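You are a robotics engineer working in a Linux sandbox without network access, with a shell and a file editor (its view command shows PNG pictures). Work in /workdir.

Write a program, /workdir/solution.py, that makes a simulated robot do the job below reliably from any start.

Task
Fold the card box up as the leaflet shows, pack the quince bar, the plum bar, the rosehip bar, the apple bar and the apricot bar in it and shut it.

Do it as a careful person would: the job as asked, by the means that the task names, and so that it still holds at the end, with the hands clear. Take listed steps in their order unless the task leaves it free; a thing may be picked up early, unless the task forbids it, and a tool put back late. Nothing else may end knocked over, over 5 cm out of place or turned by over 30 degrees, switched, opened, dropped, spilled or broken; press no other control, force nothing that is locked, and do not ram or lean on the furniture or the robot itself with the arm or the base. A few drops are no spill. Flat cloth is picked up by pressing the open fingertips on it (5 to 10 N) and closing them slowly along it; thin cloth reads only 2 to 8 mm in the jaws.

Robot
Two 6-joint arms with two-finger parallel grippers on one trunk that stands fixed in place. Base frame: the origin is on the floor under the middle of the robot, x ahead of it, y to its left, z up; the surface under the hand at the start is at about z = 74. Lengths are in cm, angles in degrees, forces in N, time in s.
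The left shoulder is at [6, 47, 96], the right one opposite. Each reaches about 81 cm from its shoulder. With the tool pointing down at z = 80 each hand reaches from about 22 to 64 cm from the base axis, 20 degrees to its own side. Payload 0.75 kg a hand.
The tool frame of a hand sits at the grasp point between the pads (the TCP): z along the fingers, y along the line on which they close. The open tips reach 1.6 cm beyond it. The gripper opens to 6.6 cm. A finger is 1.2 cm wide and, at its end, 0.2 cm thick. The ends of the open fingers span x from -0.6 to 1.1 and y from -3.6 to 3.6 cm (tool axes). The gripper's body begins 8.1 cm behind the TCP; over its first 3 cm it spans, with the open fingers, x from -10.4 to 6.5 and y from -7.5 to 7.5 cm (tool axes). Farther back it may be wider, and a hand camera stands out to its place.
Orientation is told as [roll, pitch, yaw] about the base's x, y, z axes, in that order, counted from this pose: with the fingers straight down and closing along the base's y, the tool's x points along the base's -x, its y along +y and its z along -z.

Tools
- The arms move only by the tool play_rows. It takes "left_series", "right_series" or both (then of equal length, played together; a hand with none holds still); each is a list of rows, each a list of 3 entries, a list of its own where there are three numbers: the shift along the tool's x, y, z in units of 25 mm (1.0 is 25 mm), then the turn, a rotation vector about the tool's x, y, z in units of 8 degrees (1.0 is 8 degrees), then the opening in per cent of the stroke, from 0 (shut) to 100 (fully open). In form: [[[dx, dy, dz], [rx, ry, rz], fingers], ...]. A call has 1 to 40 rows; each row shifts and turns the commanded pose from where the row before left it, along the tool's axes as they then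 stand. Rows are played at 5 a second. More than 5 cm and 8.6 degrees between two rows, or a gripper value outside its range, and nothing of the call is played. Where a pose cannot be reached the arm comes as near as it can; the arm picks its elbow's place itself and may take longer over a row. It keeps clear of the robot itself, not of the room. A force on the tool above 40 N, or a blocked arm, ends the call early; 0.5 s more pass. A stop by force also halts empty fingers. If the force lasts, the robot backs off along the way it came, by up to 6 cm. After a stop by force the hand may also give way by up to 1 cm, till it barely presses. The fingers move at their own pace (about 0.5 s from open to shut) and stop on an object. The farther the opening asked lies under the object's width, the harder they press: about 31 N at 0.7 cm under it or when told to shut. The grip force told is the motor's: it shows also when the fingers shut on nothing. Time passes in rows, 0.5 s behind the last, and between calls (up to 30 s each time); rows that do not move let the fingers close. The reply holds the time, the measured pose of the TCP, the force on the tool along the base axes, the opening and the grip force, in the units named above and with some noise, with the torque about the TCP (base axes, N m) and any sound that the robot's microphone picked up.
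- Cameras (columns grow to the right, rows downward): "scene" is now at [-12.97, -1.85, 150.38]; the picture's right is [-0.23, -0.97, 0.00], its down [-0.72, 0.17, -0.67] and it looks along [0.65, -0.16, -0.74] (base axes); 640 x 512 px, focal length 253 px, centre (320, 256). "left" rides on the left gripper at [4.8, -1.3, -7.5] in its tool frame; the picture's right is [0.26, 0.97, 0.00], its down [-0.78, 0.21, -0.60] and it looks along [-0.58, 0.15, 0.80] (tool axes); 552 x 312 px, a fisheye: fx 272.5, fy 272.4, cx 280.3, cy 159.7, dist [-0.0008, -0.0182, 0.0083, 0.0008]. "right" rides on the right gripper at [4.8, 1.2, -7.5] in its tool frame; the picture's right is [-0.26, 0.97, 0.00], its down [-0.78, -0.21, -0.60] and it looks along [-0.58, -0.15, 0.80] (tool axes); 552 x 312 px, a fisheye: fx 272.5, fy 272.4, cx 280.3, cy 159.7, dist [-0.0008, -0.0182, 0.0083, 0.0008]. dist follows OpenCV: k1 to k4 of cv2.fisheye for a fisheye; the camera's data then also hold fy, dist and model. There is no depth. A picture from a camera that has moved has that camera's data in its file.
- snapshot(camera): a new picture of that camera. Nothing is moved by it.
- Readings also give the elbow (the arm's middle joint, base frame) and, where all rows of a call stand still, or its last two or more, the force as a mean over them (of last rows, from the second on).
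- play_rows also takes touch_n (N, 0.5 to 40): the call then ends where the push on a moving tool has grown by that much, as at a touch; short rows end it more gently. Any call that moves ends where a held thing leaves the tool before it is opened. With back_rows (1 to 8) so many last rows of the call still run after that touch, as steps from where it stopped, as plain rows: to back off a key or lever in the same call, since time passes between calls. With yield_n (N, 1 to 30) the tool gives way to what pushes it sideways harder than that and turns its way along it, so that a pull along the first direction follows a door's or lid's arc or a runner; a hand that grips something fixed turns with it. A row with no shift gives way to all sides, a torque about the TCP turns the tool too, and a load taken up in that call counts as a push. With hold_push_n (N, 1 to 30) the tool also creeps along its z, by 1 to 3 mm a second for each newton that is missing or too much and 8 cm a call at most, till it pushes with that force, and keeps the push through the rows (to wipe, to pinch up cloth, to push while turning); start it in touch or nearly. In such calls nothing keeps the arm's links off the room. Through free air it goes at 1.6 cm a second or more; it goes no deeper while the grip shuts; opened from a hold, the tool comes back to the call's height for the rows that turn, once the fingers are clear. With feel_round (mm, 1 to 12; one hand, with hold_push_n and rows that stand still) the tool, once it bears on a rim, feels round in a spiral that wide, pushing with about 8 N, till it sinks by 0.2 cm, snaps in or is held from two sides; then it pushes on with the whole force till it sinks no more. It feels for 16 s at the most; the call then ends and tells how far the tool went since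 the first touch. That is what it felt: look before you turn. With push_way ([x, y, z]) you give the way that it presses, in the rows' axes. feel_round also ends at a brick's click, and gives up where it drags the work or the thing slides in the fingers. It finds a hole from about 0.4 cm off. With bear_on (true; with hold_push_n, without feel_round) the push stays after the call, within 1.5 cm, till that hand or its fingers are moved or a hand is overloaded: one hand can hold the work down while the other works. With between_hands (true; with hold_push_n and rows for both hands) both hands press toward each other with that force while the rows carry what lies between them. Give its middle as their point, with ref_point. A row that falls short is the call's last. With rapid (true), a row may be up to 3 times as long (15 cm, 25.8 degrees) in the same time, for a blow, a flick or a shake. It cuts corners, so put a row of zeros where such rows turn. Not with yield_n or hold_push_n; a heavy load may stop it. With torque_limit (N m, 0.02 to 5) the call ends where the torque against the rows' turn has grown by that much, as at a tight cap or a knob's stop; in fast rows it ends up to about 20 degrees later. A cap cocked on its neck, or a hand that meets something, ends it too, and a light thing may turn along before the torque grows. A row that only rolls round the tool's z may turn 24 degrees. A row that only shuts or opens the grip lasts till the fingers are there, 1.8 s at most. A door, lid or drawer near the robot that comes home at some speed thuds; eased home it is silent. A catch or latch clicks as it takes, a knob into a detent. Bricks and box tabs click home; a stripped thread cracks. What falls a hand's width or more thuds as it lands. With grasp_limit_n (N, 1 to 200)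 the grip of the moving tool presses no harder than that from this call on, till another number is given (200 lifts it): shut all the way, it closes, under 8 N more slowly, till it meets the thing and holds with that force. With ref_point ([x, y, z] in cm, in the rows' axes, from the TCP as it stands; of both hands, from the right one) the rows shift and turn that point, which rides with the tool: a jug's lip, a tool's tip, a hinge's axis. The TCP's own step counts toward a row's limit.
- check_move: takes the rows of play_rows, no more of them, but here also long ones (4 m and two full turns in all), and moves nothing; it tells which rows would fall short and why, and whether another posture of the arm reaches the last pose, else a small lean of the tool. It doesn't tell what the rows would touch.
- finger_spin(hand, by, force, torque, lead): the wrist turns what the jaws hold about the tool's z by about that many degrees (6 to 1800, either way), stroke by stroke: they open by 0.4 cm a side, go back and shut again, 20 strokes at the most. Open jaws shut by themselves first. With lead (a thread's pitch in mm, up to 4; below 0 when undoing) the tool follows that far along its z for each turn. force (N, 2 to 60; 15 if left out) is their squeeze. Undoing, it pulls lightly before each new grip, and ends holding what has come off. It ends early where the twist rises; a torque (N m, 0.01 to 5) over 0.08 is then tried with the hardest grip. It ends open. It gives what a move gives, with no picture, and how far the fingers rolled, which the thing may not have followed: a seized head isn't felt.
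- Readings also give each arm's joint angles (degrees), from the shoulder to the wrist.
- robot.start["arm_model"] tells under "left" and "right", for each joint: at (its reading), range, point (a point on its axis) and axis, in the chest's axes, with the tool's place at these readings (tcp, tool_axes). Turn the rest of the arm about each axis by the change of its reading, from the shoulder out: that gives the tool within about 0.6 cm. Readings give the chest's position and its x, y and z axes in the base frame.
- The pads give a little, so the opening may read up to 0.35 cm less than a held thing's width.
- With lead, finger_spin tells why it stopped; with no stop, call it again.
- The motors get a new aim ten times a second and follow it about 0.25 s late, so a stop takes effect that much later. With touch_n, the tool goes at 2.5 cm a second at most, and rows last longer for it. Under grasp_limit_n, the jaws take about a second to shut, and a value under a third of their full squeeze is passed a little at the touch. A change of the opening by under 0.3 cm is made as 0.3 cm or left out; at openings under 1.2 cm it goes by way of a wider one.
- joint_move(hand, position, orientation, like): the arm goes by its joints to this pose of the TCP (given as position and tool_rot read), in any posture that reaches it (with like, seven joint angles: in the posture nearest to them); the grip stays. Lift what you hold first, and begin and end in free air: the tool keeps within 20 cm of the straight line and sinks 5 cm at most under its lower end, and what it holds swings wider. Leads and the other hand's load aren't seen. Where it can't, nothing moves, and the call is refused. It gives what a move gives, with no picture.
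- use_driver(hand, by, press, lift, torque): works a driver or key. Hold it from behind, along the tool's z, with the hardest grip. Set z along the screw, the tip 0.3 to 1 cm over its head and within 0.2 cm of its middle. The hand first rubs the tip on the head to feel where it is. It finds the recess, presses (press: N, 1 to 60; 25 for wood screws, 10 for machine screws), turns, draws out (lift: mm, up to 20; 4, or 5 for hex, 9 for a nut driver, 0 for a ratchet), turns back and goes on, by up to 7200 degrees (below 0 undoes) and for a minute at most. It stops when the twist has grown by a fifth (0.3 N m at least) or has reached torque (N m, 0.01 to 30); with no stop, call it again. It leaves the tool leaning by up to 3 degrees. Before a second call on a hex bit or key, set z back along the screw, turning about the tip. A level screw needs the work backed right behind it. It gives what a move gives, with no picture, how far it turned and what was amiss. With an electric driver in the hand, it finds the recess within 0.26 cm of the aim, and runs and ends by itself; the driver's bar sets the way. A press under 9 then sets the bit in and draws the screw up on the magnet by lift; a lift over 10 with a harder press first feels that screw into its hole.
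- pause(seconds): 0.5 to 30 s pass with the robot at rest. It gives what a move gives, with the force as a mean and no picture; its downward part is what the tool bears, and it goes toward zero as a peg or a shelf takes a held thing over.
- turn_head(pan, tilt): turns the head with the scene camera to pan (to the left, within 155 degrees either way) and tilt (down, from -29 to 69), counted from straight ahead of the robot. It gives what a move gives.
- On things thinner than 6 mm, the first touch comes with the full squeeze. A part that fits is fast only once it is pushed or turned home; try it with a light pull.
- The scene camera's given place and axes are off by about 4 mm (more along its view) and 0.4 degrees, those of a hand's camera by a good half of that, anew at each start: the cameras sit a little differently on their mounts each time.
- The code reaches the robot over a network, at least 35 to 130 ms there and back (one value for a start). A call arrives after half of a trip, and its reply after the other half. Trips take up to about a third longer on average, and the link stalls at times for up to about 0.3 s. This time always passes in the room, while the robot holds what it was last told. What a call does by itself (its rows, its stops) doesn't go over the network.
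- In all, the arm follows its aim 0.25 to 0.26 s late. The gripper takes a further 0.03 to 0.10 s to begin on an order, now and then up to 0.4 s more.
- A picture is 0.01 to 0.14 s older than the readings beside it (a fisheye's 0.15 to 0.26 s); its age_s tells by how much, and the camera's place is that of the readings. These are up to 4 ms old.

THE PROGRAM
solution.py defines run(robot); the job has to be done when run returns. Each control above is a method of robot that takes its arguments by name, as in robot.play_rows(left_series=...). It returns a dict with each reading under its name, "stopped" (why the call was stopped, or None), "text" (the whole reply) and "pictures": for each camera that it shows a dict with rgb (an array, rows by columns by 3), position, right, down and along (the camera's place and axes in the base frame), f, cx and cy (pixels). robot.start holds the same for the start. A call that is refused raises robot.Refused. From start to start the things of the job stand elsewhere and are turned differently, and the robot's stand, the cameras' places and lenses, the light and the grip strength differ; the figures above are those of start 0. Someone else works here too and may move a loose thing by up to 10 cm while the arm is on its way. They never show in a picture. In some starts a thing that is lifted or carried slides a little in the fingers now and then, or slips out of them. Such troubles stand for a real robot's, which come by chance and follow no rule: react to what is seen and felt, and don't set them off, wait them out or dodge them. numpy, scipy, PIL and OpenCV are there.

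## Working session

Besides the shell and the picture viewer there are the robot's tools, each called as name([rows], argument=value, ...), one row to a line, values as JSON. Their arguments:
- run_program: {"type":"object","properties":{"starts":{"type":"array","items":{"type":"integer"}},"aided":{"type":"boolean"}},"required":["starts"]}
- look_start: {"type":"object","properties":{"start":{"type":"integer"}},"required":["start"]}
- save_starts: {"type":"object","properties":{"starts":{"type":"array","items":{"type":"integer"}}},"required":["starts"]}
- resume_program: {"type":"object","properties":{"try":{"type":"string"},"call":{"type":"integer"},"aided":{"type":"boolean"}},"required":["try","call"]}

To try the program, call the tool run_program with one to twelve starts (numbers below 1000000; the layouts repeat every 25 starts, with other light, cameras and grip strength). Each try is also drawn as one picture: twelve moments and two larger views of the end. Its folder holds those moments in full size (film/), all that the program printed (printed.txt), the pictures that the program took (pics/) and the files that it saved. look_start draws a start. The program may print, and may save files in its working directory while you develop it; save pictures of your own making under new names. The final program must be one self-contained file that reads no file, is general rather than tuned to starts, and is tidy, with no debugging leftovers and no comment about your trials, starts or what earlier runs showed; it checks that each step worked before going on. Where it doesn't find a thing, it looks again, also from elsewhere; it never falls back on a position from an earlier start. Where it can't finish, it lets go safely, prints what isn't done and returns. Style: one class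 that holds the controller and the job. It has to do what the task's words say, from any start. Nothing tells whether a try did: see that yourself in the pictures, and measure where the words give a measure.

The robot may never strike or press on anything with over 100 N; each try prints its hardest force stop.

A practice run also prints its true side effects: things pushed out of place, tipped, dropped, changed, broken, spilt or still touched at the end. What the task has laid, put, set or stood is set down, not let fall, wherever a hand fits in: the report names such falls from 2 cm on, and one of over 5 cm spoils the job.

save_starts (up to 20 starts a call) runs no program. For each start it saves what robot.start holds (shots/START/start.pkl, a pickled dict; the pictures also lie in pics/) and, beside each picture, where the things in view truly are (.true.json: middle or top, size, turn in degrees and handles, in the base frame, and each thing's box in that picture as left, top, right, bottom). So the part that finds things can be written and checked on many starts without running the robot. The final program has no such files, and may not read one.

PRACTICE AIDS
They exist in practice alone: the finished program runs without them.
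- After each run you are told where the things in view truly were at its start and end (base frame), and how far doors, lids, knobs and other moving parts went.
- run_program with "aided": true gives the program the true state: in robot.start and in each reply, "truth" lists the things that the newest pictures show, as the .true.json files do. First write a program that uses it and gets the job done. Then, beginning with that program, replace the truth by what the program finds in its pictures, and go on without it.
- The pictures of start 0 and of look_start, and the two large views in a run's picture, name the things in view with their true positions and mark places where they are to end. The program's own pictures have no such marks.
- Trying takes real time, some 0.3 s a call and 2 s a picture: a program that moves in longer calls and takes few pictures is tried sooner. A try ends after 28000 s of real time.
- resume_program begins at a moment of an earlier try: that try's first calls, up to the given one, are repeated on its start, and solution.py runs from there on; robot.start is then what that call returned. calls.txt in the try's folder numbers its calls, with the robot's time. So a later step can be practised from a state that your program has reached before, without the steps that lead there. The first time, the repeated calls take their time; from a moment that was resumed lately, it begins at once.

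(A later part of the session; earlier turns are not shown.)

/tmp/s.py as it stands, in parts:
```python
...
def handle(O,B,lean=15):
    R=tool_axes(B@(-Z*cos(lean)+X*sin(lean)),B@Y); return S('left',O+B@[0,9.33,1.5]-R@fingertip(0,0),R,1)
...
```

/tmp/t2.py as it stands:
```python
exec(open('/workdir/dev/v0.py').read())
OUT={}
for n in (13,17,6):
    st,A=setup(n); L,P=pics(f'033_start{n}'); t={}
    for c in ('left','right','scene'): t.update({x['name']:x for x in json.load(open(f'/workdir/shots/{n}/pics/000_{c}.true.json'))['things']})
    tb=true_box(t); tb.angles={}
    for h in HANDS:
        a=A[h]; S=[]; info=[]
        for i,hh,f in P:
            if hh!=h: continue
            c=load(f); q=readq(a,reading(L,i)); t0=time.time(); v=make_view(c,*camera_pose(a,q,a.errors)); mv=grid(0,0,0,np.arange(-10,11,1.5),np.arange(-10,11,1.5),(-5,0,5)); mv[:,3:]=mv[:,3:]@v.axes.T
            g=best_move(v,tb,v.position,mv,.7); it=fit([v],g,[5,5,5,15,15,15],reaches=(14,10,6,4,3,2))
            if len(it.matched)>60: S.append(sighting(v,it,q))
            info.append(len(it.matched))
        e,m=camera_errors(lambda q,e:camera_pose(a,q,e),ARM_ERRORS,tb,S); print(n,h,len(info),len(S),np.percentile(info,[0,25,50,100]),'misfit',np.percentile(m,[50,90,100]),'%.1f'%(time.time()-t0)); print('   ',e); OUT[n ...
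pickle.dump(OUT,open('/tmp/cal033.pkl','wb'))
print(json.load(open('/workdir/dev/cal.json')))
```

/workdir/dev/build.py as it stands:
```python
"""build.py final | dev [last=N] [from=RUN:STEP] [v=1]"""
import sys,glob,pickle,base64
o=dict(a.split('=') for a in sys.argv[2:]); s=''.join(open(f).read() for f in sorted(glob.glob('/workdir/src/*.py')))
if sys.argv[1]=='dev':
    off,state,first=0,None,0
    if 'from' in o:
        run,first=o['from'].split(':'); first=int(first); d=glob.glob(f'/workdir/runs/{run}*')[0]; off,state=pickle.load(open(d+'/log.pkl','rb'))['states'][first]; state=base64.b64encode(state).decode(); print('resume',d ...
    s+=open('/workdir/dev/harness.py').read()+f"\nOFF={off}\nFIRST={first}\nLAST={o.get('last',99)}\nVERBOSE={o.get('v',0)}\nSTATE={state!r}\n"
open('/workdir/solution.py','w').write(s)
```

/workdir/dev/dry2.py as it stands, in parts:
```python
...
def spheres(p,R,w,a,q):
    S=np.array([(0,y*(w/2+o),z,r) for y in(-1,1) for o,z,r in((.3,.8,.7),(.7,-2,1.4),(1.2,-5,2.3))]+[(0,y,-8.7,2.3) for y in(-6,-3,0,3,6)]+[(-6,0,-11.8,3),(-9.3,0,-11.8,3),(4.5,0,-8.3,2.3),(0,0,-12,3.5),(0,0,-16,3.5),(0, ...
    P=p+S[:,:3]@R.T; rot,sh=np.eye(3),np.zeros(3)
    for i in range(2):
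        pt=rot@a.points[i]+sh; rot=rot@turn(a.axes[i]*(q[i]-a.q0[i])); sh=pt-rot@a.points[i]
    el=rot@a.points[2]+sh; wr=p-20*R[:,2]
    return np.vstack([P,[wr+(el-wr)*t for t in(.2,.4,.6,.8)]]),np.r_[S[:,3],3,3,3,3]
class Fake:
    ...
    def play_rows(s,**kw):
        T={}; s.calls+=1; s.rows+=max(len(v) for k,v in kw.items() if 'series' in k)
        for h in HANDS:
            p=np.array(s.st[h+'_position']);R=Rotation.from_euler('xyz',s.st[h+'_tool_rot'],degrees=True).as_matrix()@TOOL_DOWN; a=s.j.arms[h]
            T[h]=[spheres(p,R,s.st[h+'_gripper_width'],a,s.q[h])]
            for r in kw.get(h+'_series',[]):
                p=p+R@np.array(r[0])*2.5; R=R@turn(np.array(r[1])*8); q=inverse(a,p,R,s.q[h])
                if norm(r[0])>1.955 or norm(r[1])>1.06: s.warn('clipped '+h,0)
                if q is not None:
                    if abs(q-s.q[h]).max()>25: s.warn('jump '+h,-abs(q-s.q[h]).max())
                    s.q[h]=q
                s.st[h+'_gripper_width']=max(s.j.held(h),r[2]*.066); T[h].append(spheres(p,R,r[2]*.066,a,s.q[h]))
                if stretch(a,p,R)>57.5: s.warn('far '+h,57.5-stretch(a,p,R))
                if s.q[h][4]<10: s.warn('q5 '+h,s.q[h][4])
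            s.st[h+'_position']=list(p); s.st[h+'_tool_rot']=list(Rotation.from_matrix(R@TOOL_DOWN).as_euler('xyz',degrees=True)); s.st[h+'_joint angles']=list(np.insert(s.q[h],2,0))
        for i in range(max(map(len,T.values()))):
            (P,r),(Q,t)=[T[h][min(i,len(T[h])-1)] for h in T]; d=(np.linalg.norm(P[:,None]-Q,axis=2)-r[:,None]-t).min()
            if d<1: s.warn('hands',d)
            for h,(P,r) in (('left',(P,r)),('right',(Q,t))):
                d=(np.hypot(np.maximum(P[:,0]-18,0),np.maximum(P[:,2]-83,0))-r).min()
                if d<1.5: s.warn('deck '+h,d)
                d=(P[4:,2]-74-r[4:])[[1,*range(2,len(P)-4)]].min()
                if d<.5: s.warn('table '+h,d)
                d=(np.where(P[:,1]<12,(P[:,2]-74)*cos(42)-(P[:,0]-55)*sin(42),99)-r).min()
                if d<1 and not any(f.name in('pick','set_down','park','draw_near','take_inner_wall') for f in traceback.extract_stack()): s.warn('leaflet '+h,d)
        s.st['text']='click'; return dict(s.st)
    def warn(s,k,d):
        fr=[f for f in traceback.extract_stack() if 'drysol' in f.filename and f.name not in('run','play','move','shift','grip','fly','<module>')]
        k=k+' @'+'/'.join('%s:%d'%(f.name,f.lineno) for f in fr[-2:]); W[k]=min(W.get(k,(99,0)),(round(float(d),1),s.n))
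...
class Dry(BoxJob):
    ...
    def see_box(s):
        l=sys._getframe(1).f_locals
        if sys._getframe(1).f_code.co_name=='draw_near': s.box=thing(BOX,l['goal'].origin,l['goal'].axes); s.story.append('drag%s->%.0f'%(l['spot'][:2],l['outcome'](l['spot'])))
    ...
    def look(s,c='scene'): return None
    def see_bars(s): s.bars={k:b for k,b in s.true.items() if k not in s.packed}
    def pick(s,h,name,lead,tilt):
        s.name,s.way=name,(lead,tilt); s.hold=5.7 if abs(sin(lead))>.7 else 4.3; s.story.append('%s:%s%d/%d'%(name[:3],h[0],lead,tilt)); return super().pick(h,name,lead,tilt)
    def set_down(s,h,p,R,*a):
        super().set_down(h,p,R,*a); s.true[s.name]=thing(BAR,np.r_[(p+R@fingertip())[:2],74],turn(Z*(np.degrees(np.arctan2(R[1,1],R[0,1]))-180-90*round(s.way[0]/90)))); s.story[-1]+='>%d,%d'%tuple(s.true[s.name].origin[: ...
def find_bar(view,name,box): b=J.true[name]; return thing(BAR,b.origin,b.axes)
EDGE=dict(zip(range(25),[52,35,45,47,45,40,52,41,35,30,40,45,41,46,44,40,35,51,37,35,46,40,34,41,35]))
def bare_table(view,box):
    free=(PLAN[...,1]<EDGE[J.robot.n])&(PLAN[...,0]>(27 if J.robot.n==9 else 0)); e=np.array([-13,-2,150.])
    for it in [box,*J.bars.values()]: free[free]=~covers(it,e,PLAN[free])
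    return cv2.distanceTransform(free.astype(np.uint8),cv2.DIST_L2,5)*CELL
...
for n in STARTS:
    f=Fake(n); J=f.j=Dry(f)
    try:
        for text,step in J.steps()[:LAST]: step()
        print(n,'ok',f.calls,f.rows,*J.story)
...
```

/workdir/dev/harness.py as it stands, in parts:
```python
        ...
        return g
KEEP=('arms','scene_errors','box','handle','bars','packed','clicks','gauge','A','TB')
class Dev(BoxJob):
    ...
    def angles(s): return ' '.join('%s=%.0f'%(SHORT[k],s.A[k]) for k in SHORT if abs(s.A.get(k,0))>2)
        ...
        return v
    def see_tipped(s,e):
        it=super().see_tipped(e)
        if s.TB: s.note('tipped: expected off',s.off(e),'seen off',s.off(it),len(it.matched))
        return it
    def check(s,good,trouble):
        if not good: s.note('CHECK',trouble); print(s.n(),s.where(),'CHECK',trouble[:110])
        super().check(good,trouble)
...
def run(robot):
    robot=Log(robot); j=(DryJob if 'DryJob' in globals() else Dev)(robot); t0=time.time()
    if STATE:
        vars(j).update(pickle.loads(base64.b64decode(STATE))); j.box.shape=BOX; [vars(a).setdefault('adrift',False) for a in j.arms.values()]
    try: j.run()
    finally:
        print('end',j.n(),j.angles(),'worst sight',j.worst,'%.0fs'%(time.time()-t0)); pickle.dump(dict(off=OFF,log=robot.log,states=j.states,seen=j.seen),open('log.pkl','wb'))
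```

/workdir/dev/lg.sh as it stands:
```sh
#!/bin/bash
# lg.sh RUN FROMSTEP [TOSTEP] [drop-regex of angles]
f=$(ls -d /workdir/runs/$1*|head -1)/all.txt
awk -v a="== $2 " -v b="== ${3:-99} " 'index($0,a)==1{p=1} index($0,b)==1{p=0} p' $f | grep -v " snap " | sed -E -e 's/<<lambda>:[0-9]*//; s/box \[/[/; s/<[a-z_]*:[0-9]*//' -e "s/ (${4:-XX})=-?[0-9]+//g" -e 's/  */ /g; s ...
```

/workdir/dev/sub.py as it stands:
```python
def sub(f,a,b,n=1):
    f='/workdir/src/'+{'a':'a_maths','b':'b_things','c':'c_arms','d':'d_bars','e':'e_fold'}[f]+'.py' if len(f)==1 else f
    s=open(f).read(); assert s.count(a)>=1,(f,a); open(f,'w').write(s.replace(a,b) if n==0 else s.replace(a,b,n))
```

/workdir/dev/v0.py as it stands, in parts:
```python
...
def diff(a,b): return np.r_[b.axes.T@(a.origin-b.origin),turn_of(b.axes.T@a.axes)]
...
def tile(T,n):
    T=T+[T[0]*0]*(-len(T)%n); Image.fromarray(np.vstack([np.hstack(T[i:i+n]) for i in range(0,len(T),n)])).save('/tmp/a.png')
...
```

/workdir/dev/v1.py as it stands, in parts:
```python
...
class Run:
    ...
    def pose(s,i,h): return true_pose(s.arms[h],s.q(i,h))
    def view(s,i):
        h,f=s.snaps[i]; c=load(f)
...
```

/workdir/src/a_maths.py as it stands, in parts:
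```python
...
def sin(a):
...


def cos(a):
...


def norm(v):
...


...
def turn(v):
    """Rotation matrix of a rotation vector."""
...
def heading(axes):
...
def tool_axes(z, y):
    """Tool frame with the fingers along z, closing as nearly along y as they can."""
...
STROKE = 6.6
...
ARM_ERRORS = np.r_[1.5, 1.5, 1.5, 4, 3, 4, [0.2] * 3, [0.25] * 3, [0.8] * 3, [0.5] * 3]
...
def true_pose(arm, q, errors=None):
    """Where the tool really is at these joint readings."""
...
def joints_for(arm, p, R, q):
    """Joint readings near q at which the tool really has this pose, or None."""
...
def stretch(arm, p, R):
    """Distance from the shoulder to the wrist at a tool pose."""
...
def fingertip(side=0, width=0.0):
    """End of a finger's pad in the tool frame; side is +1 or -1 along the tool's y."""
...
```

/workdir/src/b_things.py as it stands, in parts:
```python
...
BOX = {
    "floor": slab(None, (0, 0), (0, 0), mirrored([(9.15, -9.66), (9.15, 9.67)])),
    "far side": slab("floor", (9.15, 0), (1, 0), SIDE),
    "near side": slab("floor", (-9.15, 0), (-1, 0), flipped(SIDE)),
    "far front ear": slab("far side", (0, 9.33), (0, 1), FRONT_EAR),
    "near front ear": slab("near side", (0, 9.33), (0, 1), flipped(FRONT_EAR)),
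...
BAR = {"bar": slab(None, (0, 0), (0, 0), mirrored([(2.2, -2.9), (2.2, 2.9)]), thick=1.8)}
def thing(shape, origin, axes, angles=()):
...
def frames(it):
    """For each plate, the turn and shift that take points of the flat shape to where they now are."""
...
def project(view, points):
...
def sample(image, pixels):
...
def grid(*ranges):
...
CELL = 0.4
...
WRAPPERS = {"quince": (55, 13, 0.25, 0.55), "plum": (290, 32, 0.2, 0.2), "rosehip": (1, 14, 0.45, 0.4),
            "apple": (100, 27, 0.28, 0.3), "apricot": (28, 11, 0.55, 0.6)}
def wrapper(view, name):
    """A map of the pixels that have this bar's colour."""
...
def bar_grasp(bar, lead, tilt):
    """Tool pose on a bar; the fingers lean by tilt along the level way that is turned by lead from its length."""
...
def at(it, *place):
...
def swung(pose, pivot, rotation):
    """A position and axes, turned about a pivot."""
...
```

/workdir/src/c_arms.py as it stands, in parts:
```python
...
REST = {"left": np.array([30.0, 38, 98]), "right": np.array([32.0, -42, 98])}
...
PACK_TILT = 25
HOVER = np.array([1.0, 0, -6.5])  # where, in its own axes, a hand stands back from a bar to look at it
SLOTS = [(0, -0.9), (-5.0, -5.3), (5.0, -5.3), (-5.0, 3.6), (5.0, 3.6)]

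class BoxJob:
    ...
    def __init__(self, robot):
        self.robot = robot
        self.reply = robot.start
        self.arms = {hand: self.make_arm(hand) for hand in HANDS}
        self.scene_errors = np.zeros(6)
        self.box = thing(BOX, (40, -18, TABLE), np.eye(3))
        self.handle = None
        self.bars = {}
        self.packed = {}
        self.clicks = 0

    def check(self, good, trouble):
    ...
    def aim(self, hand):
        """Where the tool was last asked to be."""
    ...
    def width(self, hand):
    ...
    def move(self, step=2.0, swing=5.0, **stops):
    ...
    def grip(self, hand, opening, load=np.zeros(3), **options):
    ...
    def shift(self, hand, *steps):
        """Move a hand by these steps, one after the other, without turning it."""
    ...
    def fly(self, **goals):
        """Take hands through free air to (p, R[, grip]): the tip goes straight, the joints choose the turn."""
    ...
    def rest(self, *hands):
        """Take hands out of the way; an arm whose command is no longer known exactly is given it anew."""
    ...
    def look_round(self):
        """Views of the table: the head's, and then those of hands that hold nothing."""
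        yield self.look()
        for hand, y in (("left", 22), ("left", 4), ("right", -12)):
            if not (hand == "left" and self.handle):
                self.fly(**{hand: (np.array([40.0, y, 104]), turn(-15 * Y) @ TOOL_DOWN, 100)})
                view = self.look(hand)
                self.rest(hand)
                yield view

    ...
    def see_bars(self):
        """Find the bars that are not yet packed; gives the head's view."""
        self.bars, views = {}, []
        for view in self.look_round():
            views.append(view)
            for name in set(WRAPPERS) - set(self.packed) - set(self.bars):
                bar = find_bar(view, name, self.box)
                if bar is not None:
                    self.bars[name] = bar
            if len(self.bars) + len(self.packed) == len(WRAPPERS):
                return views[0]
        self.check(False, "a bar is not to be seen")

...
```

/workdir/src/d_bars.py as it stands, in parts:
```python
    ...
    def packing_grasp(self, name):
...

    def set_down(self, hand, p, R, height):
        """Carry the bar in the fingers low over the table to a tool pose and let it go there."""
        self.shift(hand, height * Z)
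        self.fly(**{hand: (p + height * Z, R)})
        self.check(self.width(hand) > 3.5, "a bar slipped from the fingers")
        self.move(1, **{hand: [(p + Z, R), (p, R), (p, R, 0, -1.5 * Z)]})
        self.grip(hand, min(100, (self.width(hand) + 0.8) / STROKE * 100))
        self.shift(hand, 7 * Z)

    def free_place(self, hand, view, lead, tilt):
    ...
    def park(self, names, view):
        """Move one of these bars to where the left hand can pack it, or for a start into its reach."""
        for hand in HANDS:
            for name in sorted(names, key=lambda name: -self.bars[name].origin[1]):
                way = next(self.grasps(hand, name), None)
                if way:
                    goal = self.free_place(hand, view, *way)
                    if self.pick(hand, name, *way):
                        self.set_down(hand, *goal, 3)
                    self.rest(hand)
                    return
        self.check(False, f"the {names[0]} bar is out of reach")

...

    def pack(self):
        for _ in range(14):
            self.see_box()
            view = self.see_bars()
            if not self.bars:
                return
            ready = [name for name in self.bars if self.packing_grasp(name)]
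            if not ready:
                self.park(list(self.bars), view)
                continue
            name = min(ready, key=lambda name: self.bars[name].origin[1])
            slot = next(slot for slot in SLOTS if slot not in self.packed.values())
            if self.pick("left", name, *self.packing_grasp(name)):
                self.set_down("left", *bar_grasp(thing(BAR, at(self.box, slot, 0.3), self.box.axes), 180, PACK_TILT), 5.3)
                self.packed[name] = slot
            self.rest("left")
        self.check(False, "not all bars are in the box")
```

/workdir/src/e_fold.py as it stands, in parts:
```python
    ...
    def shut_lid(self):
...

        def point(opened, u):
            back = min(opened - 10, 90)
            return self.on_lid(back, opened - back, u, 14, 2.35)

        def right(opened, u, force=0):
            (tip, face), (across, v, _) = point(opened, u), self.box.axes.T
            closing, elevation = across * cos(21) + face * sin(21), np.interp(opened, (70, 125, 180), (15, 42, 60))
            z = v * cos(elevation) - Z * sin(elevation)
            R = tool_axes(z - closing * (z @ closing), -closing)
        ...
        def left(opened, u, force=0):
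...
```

View /workdir/runs/063_start13/film.png

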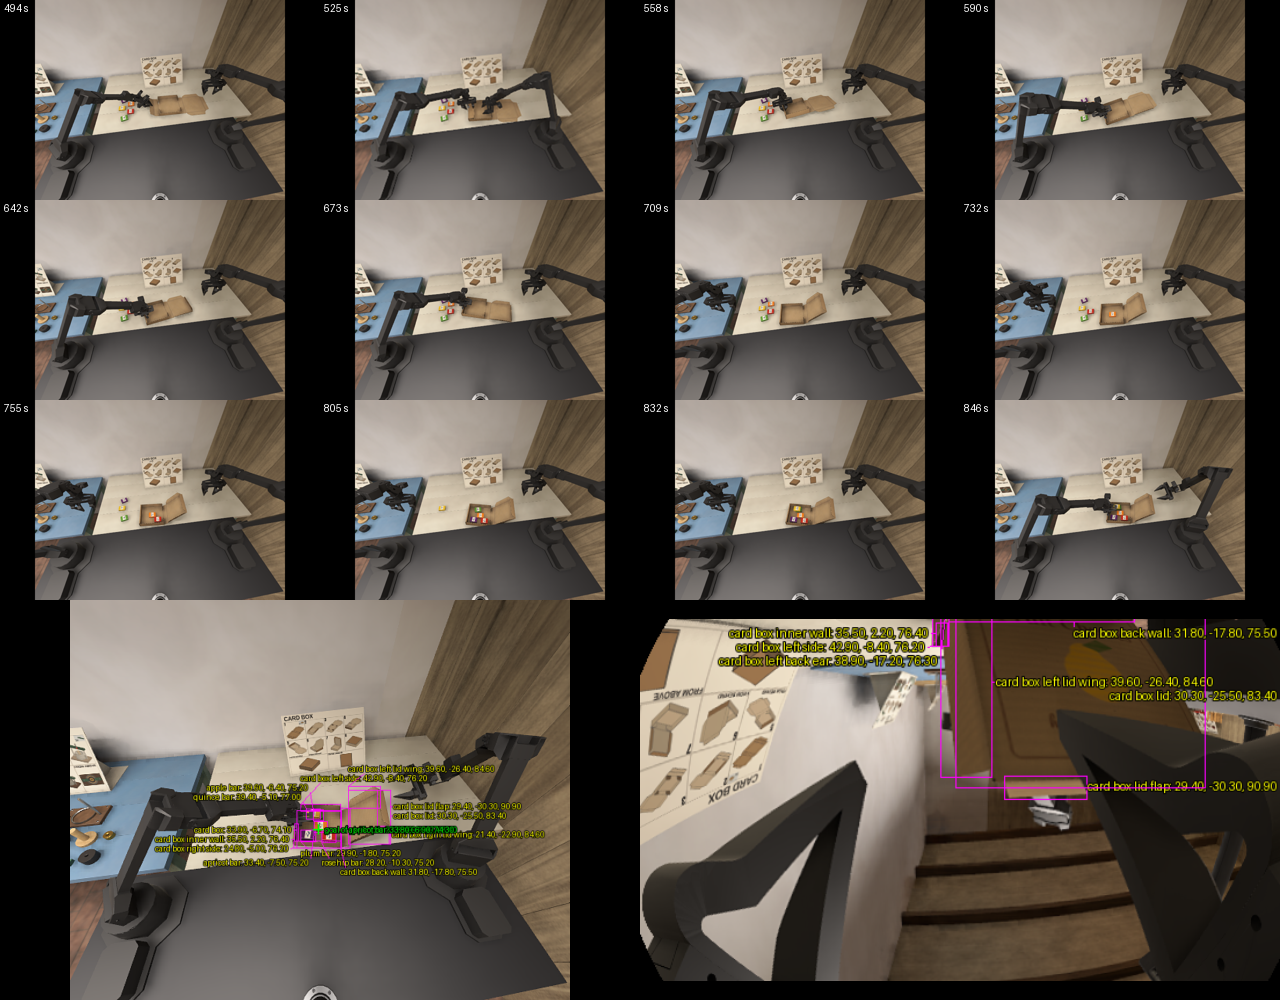

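```bash
cd /workdir; cat > /tmp/t.py <<'E'
exec(open('/workdir/dev/v1.py').read())
r=Run('063'); a=r.arms['right']; print(a.limits.T, r.q(419,'right'), a.errors[:6])
box=pickle.loads(r.P['seen'][-1][2]); print(box[0],heading(box[1]))
def on_lid(B,back,lid,u,along,depth):
    R,t=frames(thing(BOX,B.origin,B.axes,{"back wall":back,"lid":lid}))["lid"]; return R@(u,-13.74-along,depth)+t,R@Z
def right(B,opened,u):
    back=min(opened-10,90); (tip,face),(across,v,_)=on_lid(B,back,opened-back,u,14,2.35),B.axes.T
    closing,el=across*cos(21)+face*sin(21),np.interp(opened,(70,125,180),(15,42,60)); z=v*cos(el)-Z*sin(el)
    R=tool_axes(z-closing*(z@closing),-closing); return tip-R@fingertip(-1,STROKE),R
a.limits=a.limits*5
for B in (thing(BOX,box[0],box[1]),thing(BOX,(36,-3,74),turn(-10*Z))):
    q=r.q(419,'right')
    for o in (40,55,70,85,100,119,140,156,180):
        p,R=right(B,o,11.5); q=joints_for(a,p,R,q); print(o,p,round(stretch(a,p,R),1),q)
E
python3 /tmp/t.py
```

```text
[[-175. -104.    2. -175. -105. -175.]
 [ 175.   70.  178.  175.  126.  175.]] [ -20.18   27.79  120.5    69.21   85.4  -169.11] [ 0.44  0.22 -0.32 -2.66 -0.5   3.23]
[34.7  -7.03 74.  ] -11.057893849658038
40 [ 38.37 -32.92  86.68] 32.1 [  -9.64   27.19  128.     79.13   77.38 -174.68]
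55 [ 39.19 -29.46  89.82] 34.0 [  -3.08   23.18  123.79   78.45   77.97 -161.98]
70 [ 40.12 -25.33  91.92] 36.4 [   3.75   22.74  118.22   79.52   78.11 -150.57]
85 [ 41.08 -20.7   93.01] 39.2 [  11.77   21.5   111.59   76.44   71.99 -135.  ]
100 [ 42.05 -15.98  92.86] 42.6 [  19.11   23.97  102.99   71.52   67.11 -119.57]
119 [ 42.93 -11.66  91.15] 46.3 [  25.49   29.36   92.64   63.46   63.96 -102.  ]
140 [43.7 -7.9 87.7] 49.4 [ 30.26  37.07  83.07  57.67  61.83 -87.36]
156 [44.07 -6.03 84.3 ] 50.9 [ 32.77  42.62  77.98  54.29  59.55 -78.6 ]
180 [44.2  -5.1  78.61] 52.0 [ 35.37  49.25  74.15  48.52  54.78 -67.35]
40 [ 40.14 -28.82  86.68] 33.9 [  -2.13   28.74  124.12   84.2    75.04 -171.76]
55 [ 40.9  -25.35  89.82] 36.1 [   3.68   25.54  118.88   82.37   75.36 -158.72]
70 [ 41.75 -21.2   91.92] 38.9 [   9.72   25.85  112.23   82.41   75.56 -147.  ]
85 [ 42.62 -16.55  93.01] 42.1 [  16.9    25.58  104.3    77.74   69.91 -130.84]
100 [ 43.51 -11.81  92.86] 45.7 [  23.44   28.9    94.26   71.39   65.98 -114.64]
119 [44.31 -7.48 91.15] 49.7 [ 29.12  35.17  82.1   62.15  64.36 -96.18]
140 [45.01 -3.7  87.7 ] 53.0 [ 33.41  43.7   70.43  55.49  63.86 -80.65]
156 [45.34 -1.83 84.3 ] 54.6 [ 35.68  49.76  63.9   51.53  62.72 -71.27]
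180 [45.46 -0.9  78.61] 55.8 [ 38.07  56.75  58.72  45.    59.5  -59.51]
```

```bash
cd /workdir; cat > /tmp/t.py <<'E'
exec(open('/workdir/dev/v1.py').read())
r=Run('063'); T=[]
for i in (372,411):
    c,v=r.view(i); b=r.box(i); m=project(v,b.origin[None])[0].astype(int); sl=np.s_[m[1]-45:m[1]+35,m[0]-45:m[0]+75]
    hsv=cv2.cvtColor(v.rgb.astype(np.float32),cv2.COLOR_RGB2HSV)
    im=np.zeros_like(c['rgb'])
    for nm,col in zip(WRAPPERS,((255,255,0),(200,0,255),(255,0,0),(0,255,0),(255,128,0))): im[wrapper(v,nm)>0]=col
    for x in (c['rgb'],im,np.dstack([np.clip(v.tint*200,0,255).astype(np.uint8)]*3)): T.append(cv2.resize(x[sl],None,fx=4,fy=4,interpolation=cv2.INTER_NEAREST))
tile(T,3)
E
python3 /tmp/t.py
```

```text
(no output)
```

View /tmp/a.png

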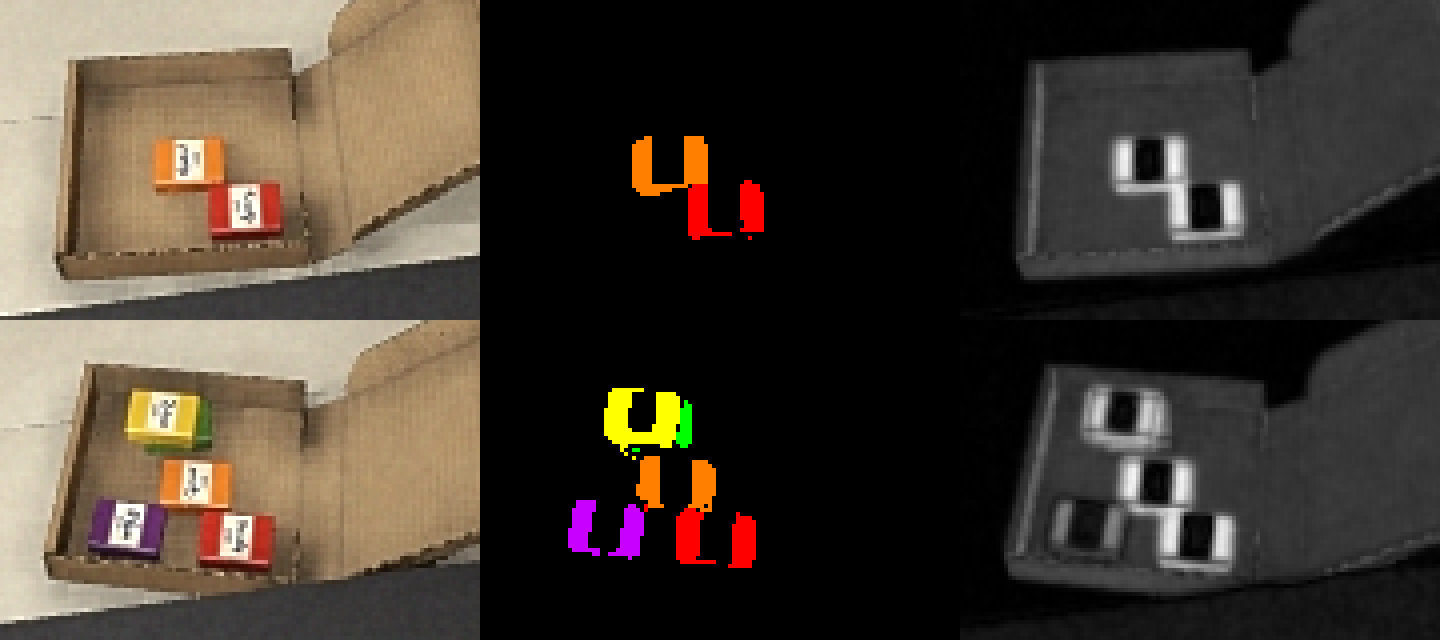

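```bash
cd /workdir; python3 - <<'E'
exec(open('dev/sub.py').read())
sub('b','''def bare_table(''','''def find_packed(view, name, box):
    """Where in the box the bar of this colour lies, in the box's axes, or None."""
    places = grid(np.arange(-8.8, 8.9, CELL), np.arange(-9.2, 8.9, CELL), 1.8)
    shown = places[sample(wrapper(view, name), project(view, box.origin + places @ box.axes.T)) > 0.5, :2]
    if len(shown):
        near = np.linalg.norm(shown - shown[:, None], axis=2) < 6
        shown = shown[near[near.sum(1).argmax()]]
    return shown.mean(0) if len(shown) * CELL ** 2 > 6 else None


def bare_table(''')
sub('c','''SLOTS = [(0, -0.9), (-5.0, -5.3), (5.0, -5.3), (-5.0, 3.6), (5.0, 3.6)]''','''SLOTS = np.array([(0, -0.9), (-4.8, -5.5), (4.8, -5.5), (-4.8, 3.7), (4.8, 3.7)])''')
sub('c','''        """Find the bars that are not yet packed; gives the head's view."""
        self.bars, views = {}, []
        for view in self.look_round():
            views.append(view)
            for name in set(WRAPPERS) - set(self.packed) - set(self.bars):
                bar = find_bar(view, name, self.box)
                if bar is not None:
                    self.bars[name] = bar
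''','''        """Find the bars, on the table or in the box; gives the head's view."""
        self.bars, views = {}, []
        for view in self.look_round():
            views.append(view)
            for name in WRAPPERS:
                place = find_packed(view, name, self.box) if name in self.carried else None
                if place is not None:
                    self.packed[name] = place
                elif name not in self.packed and name not in self.bars:
                    bar = find_bar(view, name, self.box)
                    if bar is not None:
                        self.bars[name] = bar
            self.bars = {name: bar for name, bar in self.bars.items() if name not in self.packed}
''')
sub('c','''        self.packed = {}
''','''        self.carried = set()
        self.packed = {}
''')
sub('d','''    def set_down(self, hand, p, R, height):
        """Carry the bar in the fingers low over the table to a tool pose and let it go there."""
        self.shift(hand, height * Z)
        self.fly(**{hand: (p + height * Z, R)})
        self.check(self.width(hand) > 3.5, "a bar slipped from the fingers")
        self.move(1, **{hand: [(p + Z, R), (p, R), (p, R, 0, -1.5 * Z)]})
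        self.grip(hand, min(100, (self.width(hand) + 0.8) / STROKE * 100))
        self.shift(hand, 7 * Z)
''','''    def set_down(self, hand, p, R, way):
        """Carry the bar in the fingers low over the table, then by way of these offsets to a pose, and let it go."""
        self.shift(hand, 3.5 * Z)
        self.fly(**{hand: (p + way[0], R)})
        self.check(self.width(hand) > 3.5, "a bar slipped from the fingers")
        self.move(1.5, **{hand: [(p + by, R) for by in way[1:]] + [(p + Z, R), (p, R), (p, R, 0, -1.5 * Z)]})
        self.check(self.width(hand) > 3.5, "a bar slipped from the fingers")
        self.grip(hand, min(100, (self.width(hand) + 0.7) / STROKE * 100))
        self.shift(hand, 7 * Z)
''')
sub('d',"self.set_down(hand, *goal, 3)","self.set_down(hand, *goal, [3.5 * Z])")
sub('d','''            slot = next(slot for slot in SLOTS if slot not in self.packed.values())
            if self.pick("left", name, *self.packing_grasp(name)):
                self.set_down("left", *bar_grasp(thing(BAR, at(self.box, slot, 0.3), self.box.axes), 180, PACK_TILT), 5.3)
                self.packed[name] = slot
''','''            slot = self.free_slot()
            outside = self.box.axes @ Y * (14.5 - slot[1])
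            if self.pick("left", name, *self.packing_grasp(name)):
                self.carried.add(name)
                self.set_down("left", *bar_grasp(thing(BAR, at(self.box, slot), self.box.axes), 180, PACK_TILT),
                              [outside + (3.8 - slot[2]) * Z, outside + (5.9 - slot[2]) * Z, (5.9 - slot[2]) * Z])
''')
sub('d','''    def pack(self):''','''    def free_slot(self):
        """The next place in the box for a bar: on the floor, or if no room is left there, on another bar."""
        taken = np.reshape(list(self.packed.values()), (-1, 2))
        for slot in SLOTS:
            gaps = np.abs(taken - slot)
            if np.all((gaps[:, 0] > 4) & (gaps[:, 1] > 3) | (gaps[:, 0] > 6.5) | (gaps[:, 1] > 6.5)):
                return np.r_[slot, 0.3]
        return np.r_[min(taken, key=lambda place: np.linalg.norm(SLOTS - place, axis=1).min()), 2.1]

    def pack(self):''')
sub('dev/harness.py',"'packed',","'packed','carried',")
sub('dev/dry2.py',"                if s.q[h][4]<10:","""                m=np.minimum(s.q[h]-a.limits[:,0],a.limits[:,1]-s.q[h])
                if m.min()<8: s.warn('limit %s %d'%(h,m.argmin()+1),m.min())
                if s.q[h][4]<10:""")
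sub('dev/dry2.py',"def see_bars(s): s.bars={k:b for k,b in s.true.items() if k not in s.packed}","def see_bars(s): s.packed={k:(s.box.axes.T@(s.true[k].origin-s.box.origin))[:2] for k in s.carried}; s.bars={k:b for k,b in s.true.items() if k not in s.packed}")
sub('dev/dry2.py',"    def see_tipped","        elif sys._getframe(1).f_code.co_name=='place' and NOISE: d=rng.choice([-1,1],3)*(.8,.8,2.5); s.box=thing(BOX,s.box.origin+d*(1,1,0),s.box.axes@turn(Z*d[2]),s.box.angles); s.handle=swung((s.handle[0]+d*(1,1,0),s.handle[1]),s.box.origin,turn(Z*d[2]))\n    def see_tipped")
sub('dev/dry2.py',"W={};","NOISE=int(os.environ.get('NOISE',0)); rng=np.random.default_rng(NOISE); W={};")
sub('dev/dry2.py',"J=f.j=Dry(f)\n","J=f.j=Dry(f)\n    for a in J.arms.values(): a.errors[:6]=rng.normal(size=6)*ARM_ERRORS[:6]*(NOISE>0)\n")
sub('dev/dry2.py',"T[h].append(spheres(p,R,r[2]*.066,a,s.q[h]))","T[h].append(spheres(*true_pose(a,s.q[h]),r[2]*.066,a,s.q[h]+a.errors[:6]))")
sub('dev/dry2.py',"T[h]=[spheres(p,R,s.st[h+'_gripper_width'],a,s.q[h])]","T[h]=[spheres(*true_pose(a,s.q[h]),s.st[h+'_gripper_width'],a,s.q[h]+a.errors[:6])]")
sub('dev/dry2.py',"if stretch(a,p,R)>57.5: s.warn('far '+h,57.5-stretch(a,p,R))","if stretch(a,p,R)>58: s.warn('far '+h,58-stretch(a,p,R))")
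E
cat >> /tmp/t2.py <<'E'
E
cat > /tmp/t.py <<'E'
exec(open('/workdir/dev/v1.py').read())
r=Run('063'); a=r.arms['right']; a.errors*=0
def on_lid(B,back,lid,u,along,depth):
    R,t=frames(thing(BOX,B.origin,B.axes,{"back wall":back,"lid":lid}))["lid"]; return R@(u,-13.74-along,depth)+t,R@Z
def right(B,opened,u,el,ro):
    back=min(opened-10,90); (tip,face),(across,v,_)=on_lid(B,back,opened-back,u,14,2.35),B.axes.T
    closing=across*cos(ro)+face*sin(ro); z=v*cos(el)-Z*sin(el)
    R=tool_axes(z-closing*(z@closing),-closing); return tip-R@fingertip(-1,STROKE),R
a.limits=a.limits*5; B=thing(BOX,(35,-7,74),turn(-10*Z))
for el,ro in ((15,21),(25,21),(15,5),(25,5),(15,35)):
    p,R=right(B,40,11.5,el,ro); print(el,ro,joints_for(a,p,R,r.q(419,'right')))
for i in (372,411):
    c,v=r.view(i); b=pickle.loads([x for x in r.P['seen'] if x[0]<=i][-1][2]); b=thing(BOX,*b[:3]); tb=r.box(i)
    print([(nm,find_packed(v,nm,b),diff(r.bar(i,nm),tb)[:2]) for nm in WRAPPERS])
E
python3 /tmp/t.py
```

```text
15 21 [  -8.45   28.45  124.76   75.63   77.35 -169.52]
25 21 [  -6.26   21.61  127.71   74.07   68.1  -164.62]
15 5 [  -8.16   26.71  130.1    83.58   76.18 -160.1 ]
25 5 [  -5.65   19.74  131.04   79.53   66.83 -152.26]
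15 35 [  -7.92   28.29  121.16   69.55   76.25 -177.42]
[('quince', None, array([ 8.96, 26.58])), ('plum', None, array([17.92, 26.  ])), ('rosehip', array([-4.81, -4.78]), array([-4.72, -4.73])), ('apple', None, array([-1.42, 23.06])), ('apricot', array([-0.45, -0.33]), array([-0.01, -0.3 ]))]
[('quince', array([5.85, 2.92]), array([5.11, 2.47])), ('plum', array([-5.1 ,  4.34]), array([-4.8 ,  4.06])), ('rosehip', array([-4.91, -4.43]), array([-4.85, -4.62])), ('apple', None, array([5.6 , 1.35])), ('apricot', array([-0.15, -0.87]), array([-0.31, -0.98]))]
```

```bash
cd /workdir; python3 - <<'E'
exec(open('dev/sub.py').read())
sub('c','''        """Views of the table: the head's, and then those of hands that hold nothing."""''','''        """Views of the table: the head's, and then those of hands that are at rest."""''')
sub('c','''            if not (hand == "left" and self.handle):''','''            if norm(self.aim(hand)[0] - REST[hand]) < 1:''')
sub('e','''        def point(opened, u):
            back = min(opened - 10, 90)
            return self.on_lid(back, opened - back, u, 14, 2.35)

        def right(opened, u, force=0):
            (tip, face), (across, v, _) = point(opened, u), self.box.axes.T
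            closing, elevation = across * cos(21) + face * sin(21), np.interp(opened, (70, 125, 180), (15, 42, 60))
''','''        def point(opened, u, depth=2.35):
            back = min(opened - 10, 90)
            return self.on_lid(back, opened - back, u, 14, depth)

        def right(opened, u, force=0):
            roll, elevation = np.interp(opened, (40, 90), (3, 21)), np.interp(opened, (75, 125, 180), (19, 42, 60))
            (tip, face), (across, v, _) = point(opened, u, STROKE * sin(roll)), self.box.axes.T
            closing = across * cos(roll) + face * sin(roll)
''')
sub('e','''        self.handle = None
        p, R, *_ = left(119, 14)
''','''        self.handle = None
        self.box.angles.update({"back wall": 90, "lid": 29})
        self.see_box()
        p, R, *_ = left(119, 14)
''')
E
NOISE=1 python3 dev/dry2.py 13 9 4 6 2>&1 | cut -c1-200; python3 dev/build.py dev v=1 from=063:14
```

```text
13 ok 297 2293 ros:l0/25>40,18 qui:l180/25>48,17 apr:r97/45>33,10 apr:l0/25>41,26 qui:l180/25>33,-2 ros:l0/25>28,-6 app:l0/25>38,-7 plu:l0/25>29,2 apr:l0/25>38,1
9 ok 303 2231 app:l0/25>41,17 apr:l168/45>31,17 qui:l0/45>49,17 plu:l270/25>31,24 ros:r204/45>40,4 ros:l0/25>40,25 drag[5. 0.]->0 qui:l0/25>35,-2 apr:l0/25>30,-6 app:l0/25>39,-7 plu:l180/25>30,2 ros:l
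4 ok 294 2204 qui:l192/35>30,17 plu:l270/45>38,17 ros:l0/25>47,17 app:l180/35>31,24 apr:l180/25>39,24 drag[-5. -7.]->0 plu:l0/25>33,0 qui:l0/25>28,-4 ros:l0/25>37,-5 apr:l0/25>29,4 app:l0/25>38,3
6 ok 285 2131 app:l90/25>43,18 ros:l-12/25>36,23 qui:l180/25>29,17 apr:l0/25>51,17 drag[0. 0.]->0 qui:l0/25>35,-2 apr:l0/25>29,-6 app:l0/25>39,-7 plu:l180/25>30,2 ros:l0/25>40,1
  WARN limit right 2 @park:826/pick:786 (5.6, 9)
  WARN limit right 2 @park:826/pick:788 (5.6, 9)
  WARN limit left 2 @fold_side:1016/pinch_upright:971 (4.6, 4)
  WARN table left @fold_side:1016/pinch_upright:971 (-0.3, 4)
  WARN leaflet left @fold_side:1016/pinch_upright:971 (0.1, 4)
  WARN leaflet left @fold_side:1016/pinch_upright:976 (0.1, 4)
  WARN leaflet left @fold_side:1016/pinch_upright:977 (0.1, 4)
  WARN leaflet left @fold_side:1016/pinch_upright:978 (0.1, 4)
  WARN leaflet left @fold_side:1016/pinch_upright:979 (0.1, 4)
  WARN leaflet left @fold_side:1016/pinch_upright:982 (0.1, 4)
  WARN limit left 2 @fold_side:1016/pinch_upright:982 (5.4, 6)
  WARN table left @fold_side:1016/pinch_upright:982 (0.2, 4)
  WARN table right @<lambda>:1260/fold_side:1024 (0.4, 6)
  WARN table right @<lambda>:1260/fold_side:1026 (0.4, 6)
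  WARN hands @<lambda>:1261/fold_ear:1062 (-0.3, 9)
  WARN hands @<lambda>:1261/fold_ear:1063 (-0.2, 9)
  WARN hands @<lambda>:1261/fold_ear:1069 (-0.2, 9)
  WARN table left @<lambda>:1261/fold_ear:1069 (-0.5, 4)
  WARN hands @<lambda>:1261/fold_ear:1074 (0.3, 4)
  WARN clipped right @<lambda>:1262/fold_ear:1074 (0.0, 4)
  WARN table left @<lambda>:1263/fold_ear:1069 (-0.3, 4)
  WARN clipped right @<lambda>:1264/fold_ear:1074 (0.0, 4)
  WARN jump right @<lambda>:1269/fold_lid_part:1145 (-38.6, 13)
  WARN jump right @<lambda>:1269/fold_lid_part:1148 (-42.0, 13)
  WARN limit left 2 @park:826/pick:786 (3.9, 9)
  WARN limit left 2 @park:826/pick:788 (3.9, 9)
  WARN limit left 2 @park:827/set_down:797 (7.4, 9)
  WARN clipped left @park:827/set_down:798 (0.0, 4)
  WARN clipped left @park:828/rest:622 (0.0, 4)
  WARN deck right @<lambda>:1266/fold_lid_part:1148 (0.3, 6)
  WARN deck right @<lambda>:1266/fold_lid_part:1149 (0.3, 6)
  WARN deck right @<lambda>:1266/fold_lid_part:1150 (0.3, 6)
  WARN clipped left @park:826/pick:776 (0.0, 4)
  WARN limit left 2 @fold_ear:1042/place:958 (8.0, 6)
  WARN limit left 2 @<lambda>:1261/fold_ear:1069 (7.0, 6)
  WARN limit left 2 @fold_front_wall:1117 (7.5, 6)
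  WARN limit left 2 @fold_front_wall:1118 (7.9, 6)
  WARN limit left 2 @fold_front_wall:1120 (6.8, 6)
  WARN limit left 2 @fold_front_wall:1124 (6.7, 6)
  WARN q5 right @<lambda>:1269/fold_lid_part:1145 (9.0, 6)
  WARN q5 right @<lambda>:1269/fold_lid_part:1148 (8.8, 6)
  WARN limit left 2 @pack:865/set_down:800 (4.4, 6)
  WARN limit left 2 @pack:865/set_down:802 (4.6, 6)
  WARN limit left 2 @pack:865/set_down:803 (7.7, 6)
  WARN clipped left @pack:863/pick:776 (0.0, 6)
resume 063_start13 345
```

```bash
cd /workdir; sed -i "s/j.box.shape=BOX;/j.box.shape=BOX; j.packed=dict(j.packed);/" dev/harness.py; python3 dev/build.py dev v=1 from=063:14
```

```text
resume 063_start13 345
```

resume_program(try="063_start13", call=345, aided=true)

```text
start 13: the program ran to its end; ended at 808 s after 49 calls; force stops 0; side effects: none; picture: runs/064_start13/film.png
truly, at the start (base frame, cm): card box middle [39.9, -11.9, 74.1], turned -167.0 degrees; quince bar middle [30.2, 12.1, 74.9], turned -94.0 degrees; card box inside top [40.0, -12.0, 74.3], turned -167.0 degrees; plum bar middle [52.4, 24.4, 74.9], turned -158.0 degrees; rosehip bar middle [45.9, 14.6, 74.9], turned -54.0 degrees; apple bar middle [32.7, 23.3, 74.9], turned -172.0 degrees; apricot bar middle [59.1, -1.7, 74.9], turned -130.0 degrees; card box right front ear middle [26.3, -2.9, 74.1], turned to 0.0 degrees (shut 90.0, open 0.0); card box front wall middle [37.2, -0.5, 74.1], turned to -0.0 degrees (shut 90.0, open 0.0); card box wall top middle [36.7, 1.9, 74.1], turned to 0.0 degrees (shut 90.0, open 0.0); card box right side middle [29.0, -14.5, 74.1], turned to 0.0 degrees (shut 90.0, open 0.0); card box inner wall middle [36.1, 4.1, 74.1], turned to 0.0 degrees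 (shut 90.0, open 0.0); card box left front ear middle [48.1, 2.3, 74.1], turned to 0.0 degrees (shut 90.0, open 0.0); card box right back ear middle [31.7, -25.8, 74.1], turned to 0.0 degrees (shut 90.0, open 0.0); card box left side middle [50.8, -9.3, 74.1], turned to 0.0 degrees (shut 90.0, open 0.0); card box back wall middle [42.6, -23.3, 74.1], turned to -0.0 degrees (shut 90.0, open 0.0)
truly, at the end (base frame, cm): card box middle [33.3, -0.5, 74.1], turned 176.0 degrees; quince bar middle [43.5, 25.6, 74.9], turned 0.0 degrees; card box inside top [33.3, -0.7, 74.3], turned 176.0 degrees; plum bar middle [52.4, 23.5, 74.9], turned -156.0 degrees; rosehip bar middle [28.2, -6.0, 75.2], turned -5.0 degrees; apple bar middle [37.3, -6.7, 75.2], turned -4.0 degrees; apricot bar middle [33.4, -0.8, 75.2], turned -5.0 degrees; card box wall top middle [34.0, 8.8, 78.3], turned to 79.6 degrees (shut 90.0, open 0.0); card box front wall middle [34.1, 9.1, 76.2], turned to 89.4 degrees (shut 90.0, open 0.0); card box inner wall middle [34.0, 8.4, 76.4], turned to 99.2 degrees (shut 90.0, open 0.0); card box left front ear middle [40.7, 8.3, 76.3], turned to 89.7 degrees (shut 90.0, open 0.0); card box right side middle [24.1, 0.2, 76.2], turned to 88.4 degrees (shut 90.0, open 0.0); card box lid flap middle [31.5, -24.0, 91.3], turned to 101.9 degrees (shut 90.0, open 0.0); card box left side middle [42.5, -1.2, 76.2], turned to 88.2 degrees (shut 90.0, open 0.0); card box lid middle [31.9, -19.3, 83.6], turned to 7.9 degrees (shut 90.0, open 0.0); card box back wall middle [32.5, -11.7, 75.5], turned to 40.4 degrees (shut 90.0, open 0.0)
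truly, parts that move: card box right front ear turns from 90 (shut) to 0 (open) degrees: 0 at the start, 0 to 100.6 on the way, 89.5 at the end; card box front wall turns from 90 (shut) to 0 (open) degrees: -0 at the start, -0 to 91.1 on the way, 89.4 at the end; card box wall top turns from 90 (shut) to 0 (open) degrees: 0 at the start, 0 to 98 on the way, 79.6 at the end; card box right side turns from 90 (shut) to 0 (open) degrees: 0 at the start, 0 to 88.6 on the way, 88.4 at the end; card box inner wall turns from 90 (shut) to 0 (open) degrees: 0 at the start, 0 to 110.3 on the way, 99.2 at the end; card box left front ear turns from 90 (shut) to 0 (open) degrees: 0 at the start, 0 to 98.9 on the way, 89.7 at the end; card box right back ear turns from 90 (shut) to 0 (open) degrees: 0 at the start, 0 to 90 on the way, 89.9 at the end; card box left side turns from 90 (shut) to 0 (open) degrees: 0 at the start, 0 to 90.5 on the way, 88.2 at the end
394 check:1351<set_down:799 CHECK a bar slipped from the fingers
Stopped, as a bar slipped from the fingers. Not done: pack the bars, shut the box
end 394 R=88 L=88 RF=90 LF=90 RB=90 LB=89 F=89 T=80 I=99 B=40 Lid=8 RW=68 LW=70 Fl=102 worst sight [0.08 0.13 0.22] 79s
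```

```bash
cd /workdir; dev/lg.sh 064 14 99 'R|L|RF|LF|RB|LB|F|T|I|RW|Fl|LW|B|Lid' | sed 's/\] \[[-0-9. ]*\]$/]/' | grep -v "rest:\|seen off" | tail -22| cut -c1-220; python3 - <<'E'
exec(open('/workdir/dev/v1.py').read())
r=Run('064')
for i in range(386,395):
    e=r.L[i-r.off]; t={x['name']:x for x in e[2].get('truth') or []}; print(i,e[0],len(e[1].get('left_series',[])),t.get('plum bar',{}).get('centre'),e[2].get('left_gripper_width'),e[2].get('clock'), r.pose(i,'left')[0], [l for l in e[2]['text'].split('\n') if 'heard' in l or 'stop' in l])
E
```

```text
366 set_down:797 l e[0. -0.4 -0.3] F[-2 1 -6] w4.2/4 [33.4 -0.6 0. ]
367 set_down:798 l e[0. -0.4 -0. ] F[7 -6 -6] w4.2/4 [33.4 -0.6 0. ]
368 set_down:800 l e[-0. -0. -0.3] F[-6 10 7] w4.2/4 [33.4 -0.6 0. ]
369 set_down:802 l e[0. -0.2 -0.4] F[-2 2 4] w5.0/0 [33. -0.5 0. ]
370 set_down:803 l e[0.1 -0.2 -0.5] F[1 0 -6] w5.0/0 [33. -0.5 0. ]
374 pick:776 l e[0.1 -0.5 0. ] F[-6 9 2] w6.6/0 [33. -0.5 0. ]
375 pick:777 [33. -0.5 0. ]
377 pick:786 l e[0.1 -0.4 -0.1] F[-4 6 4] w6.6/0 [33. -0.5 0. ]
378 pick:788 l e[0.1 -0.4 -0.1] F[-4 3 4] w4.3/5 [33. -0.5 0. ]
379 set_down:797 l e[0. -0.5 -0.1] F[-1 1 -6] w4.3/5 [33. -0.5 0. ]
380 set_down:798 l e[-0.2 -0.3 -0.3] F[9 -7 -6] w4.3/5 [33. -0.5 0. ]
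381 set_down:800 l e[-0. -0.2 -0.2] F[-10 13 8] w4.4/5 [33. -0.5 0. ]
382 set_down:802 l e[-0.2 -0.3 -0.4] F[-9 11 4] w5.1/0 [33.3 -0.5 0. ]
383 set_down:803 l e[-0.1 -0.3 -0.8] F[-1 1 -6] w5.1/0 [33.3 -0.5 0. ]
387 pick:776 l e[-0. -0.5 0.1] F[-10 3 2] w6.5/0 [33.3 -0.5 0. ]
388 pick:777 [33.3 -0.5 0. ]
390 pick:786 l e[0.1 -0.6 0. ] F[-9 4 5] w6.5/0 [33.3 -0.5 0. ]
391 pick:788 l e[0.2 -0.8 0.2] F[-9 2 4] w4.1/9 [33.3 -0.5 0. ]
392 set_down:797 l e[0.2 -0.8 0.1] F[-1 -1 2] w2.5/0 [33.3 -0.5 0. ] [0 0 -5] stopped in row 2 (left hand): the held thing left the tool; the commanded pose is now the measured one
393 set_down:797 l e[-0.1 0.1 -0.3] F[11 -4 -6] w1.0/0 r e[0. -0. -0.1] F[-7 -4 -4] w6.6/0 [33.3 -0.5 0. ]
394 set_down:798 l e[0.2 0.2 -0. ] F[6 -5 -7] w0.0/14 [33.3 -0.5 0. ]
 CHECK a bar slipped from the fingers
386 snapshot 0 [52.4, 24.4, 74.9] None None [29.82 37.66 97.95] []
387 play_rows 12 [52.4, 24.4, 74.9] 6.55 797.2 [52.06 27.01 81.79] []
388 pause 0 [52.4, 24.4, 74.9] 6.55 798.4 [52.11 26.96 81.77] []
389 snapshot 0 [52.4, 24.4, 74.9] None None [52.11 26.96 81.77] []
390 play_rows 6 [52.4, 24.4, 74.9] 6.55 800.4 [53.41 23.42 76.31] []
391 play_rows 1 [52.4, 24.3, 74.9] 4.12 802.8 [53.56 23.23 76.43] []
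392 play_rows 2 [52.4, 23.5, 74.9] 2.53 804.8 [53.49 23.21 79.88] ['stopped in row 2 (left hand): the held thing left the tool; the commanded pose is now the measured one']
393 play_rows 1 [52.4, 23.5, 74.9] 1.03 805.8 [53.24 24.14 79.51] []
394 play_rows 9 [52.4, 23.5, 74.9] 0.0 808.4 [30.9  14.39 80.01] []
```

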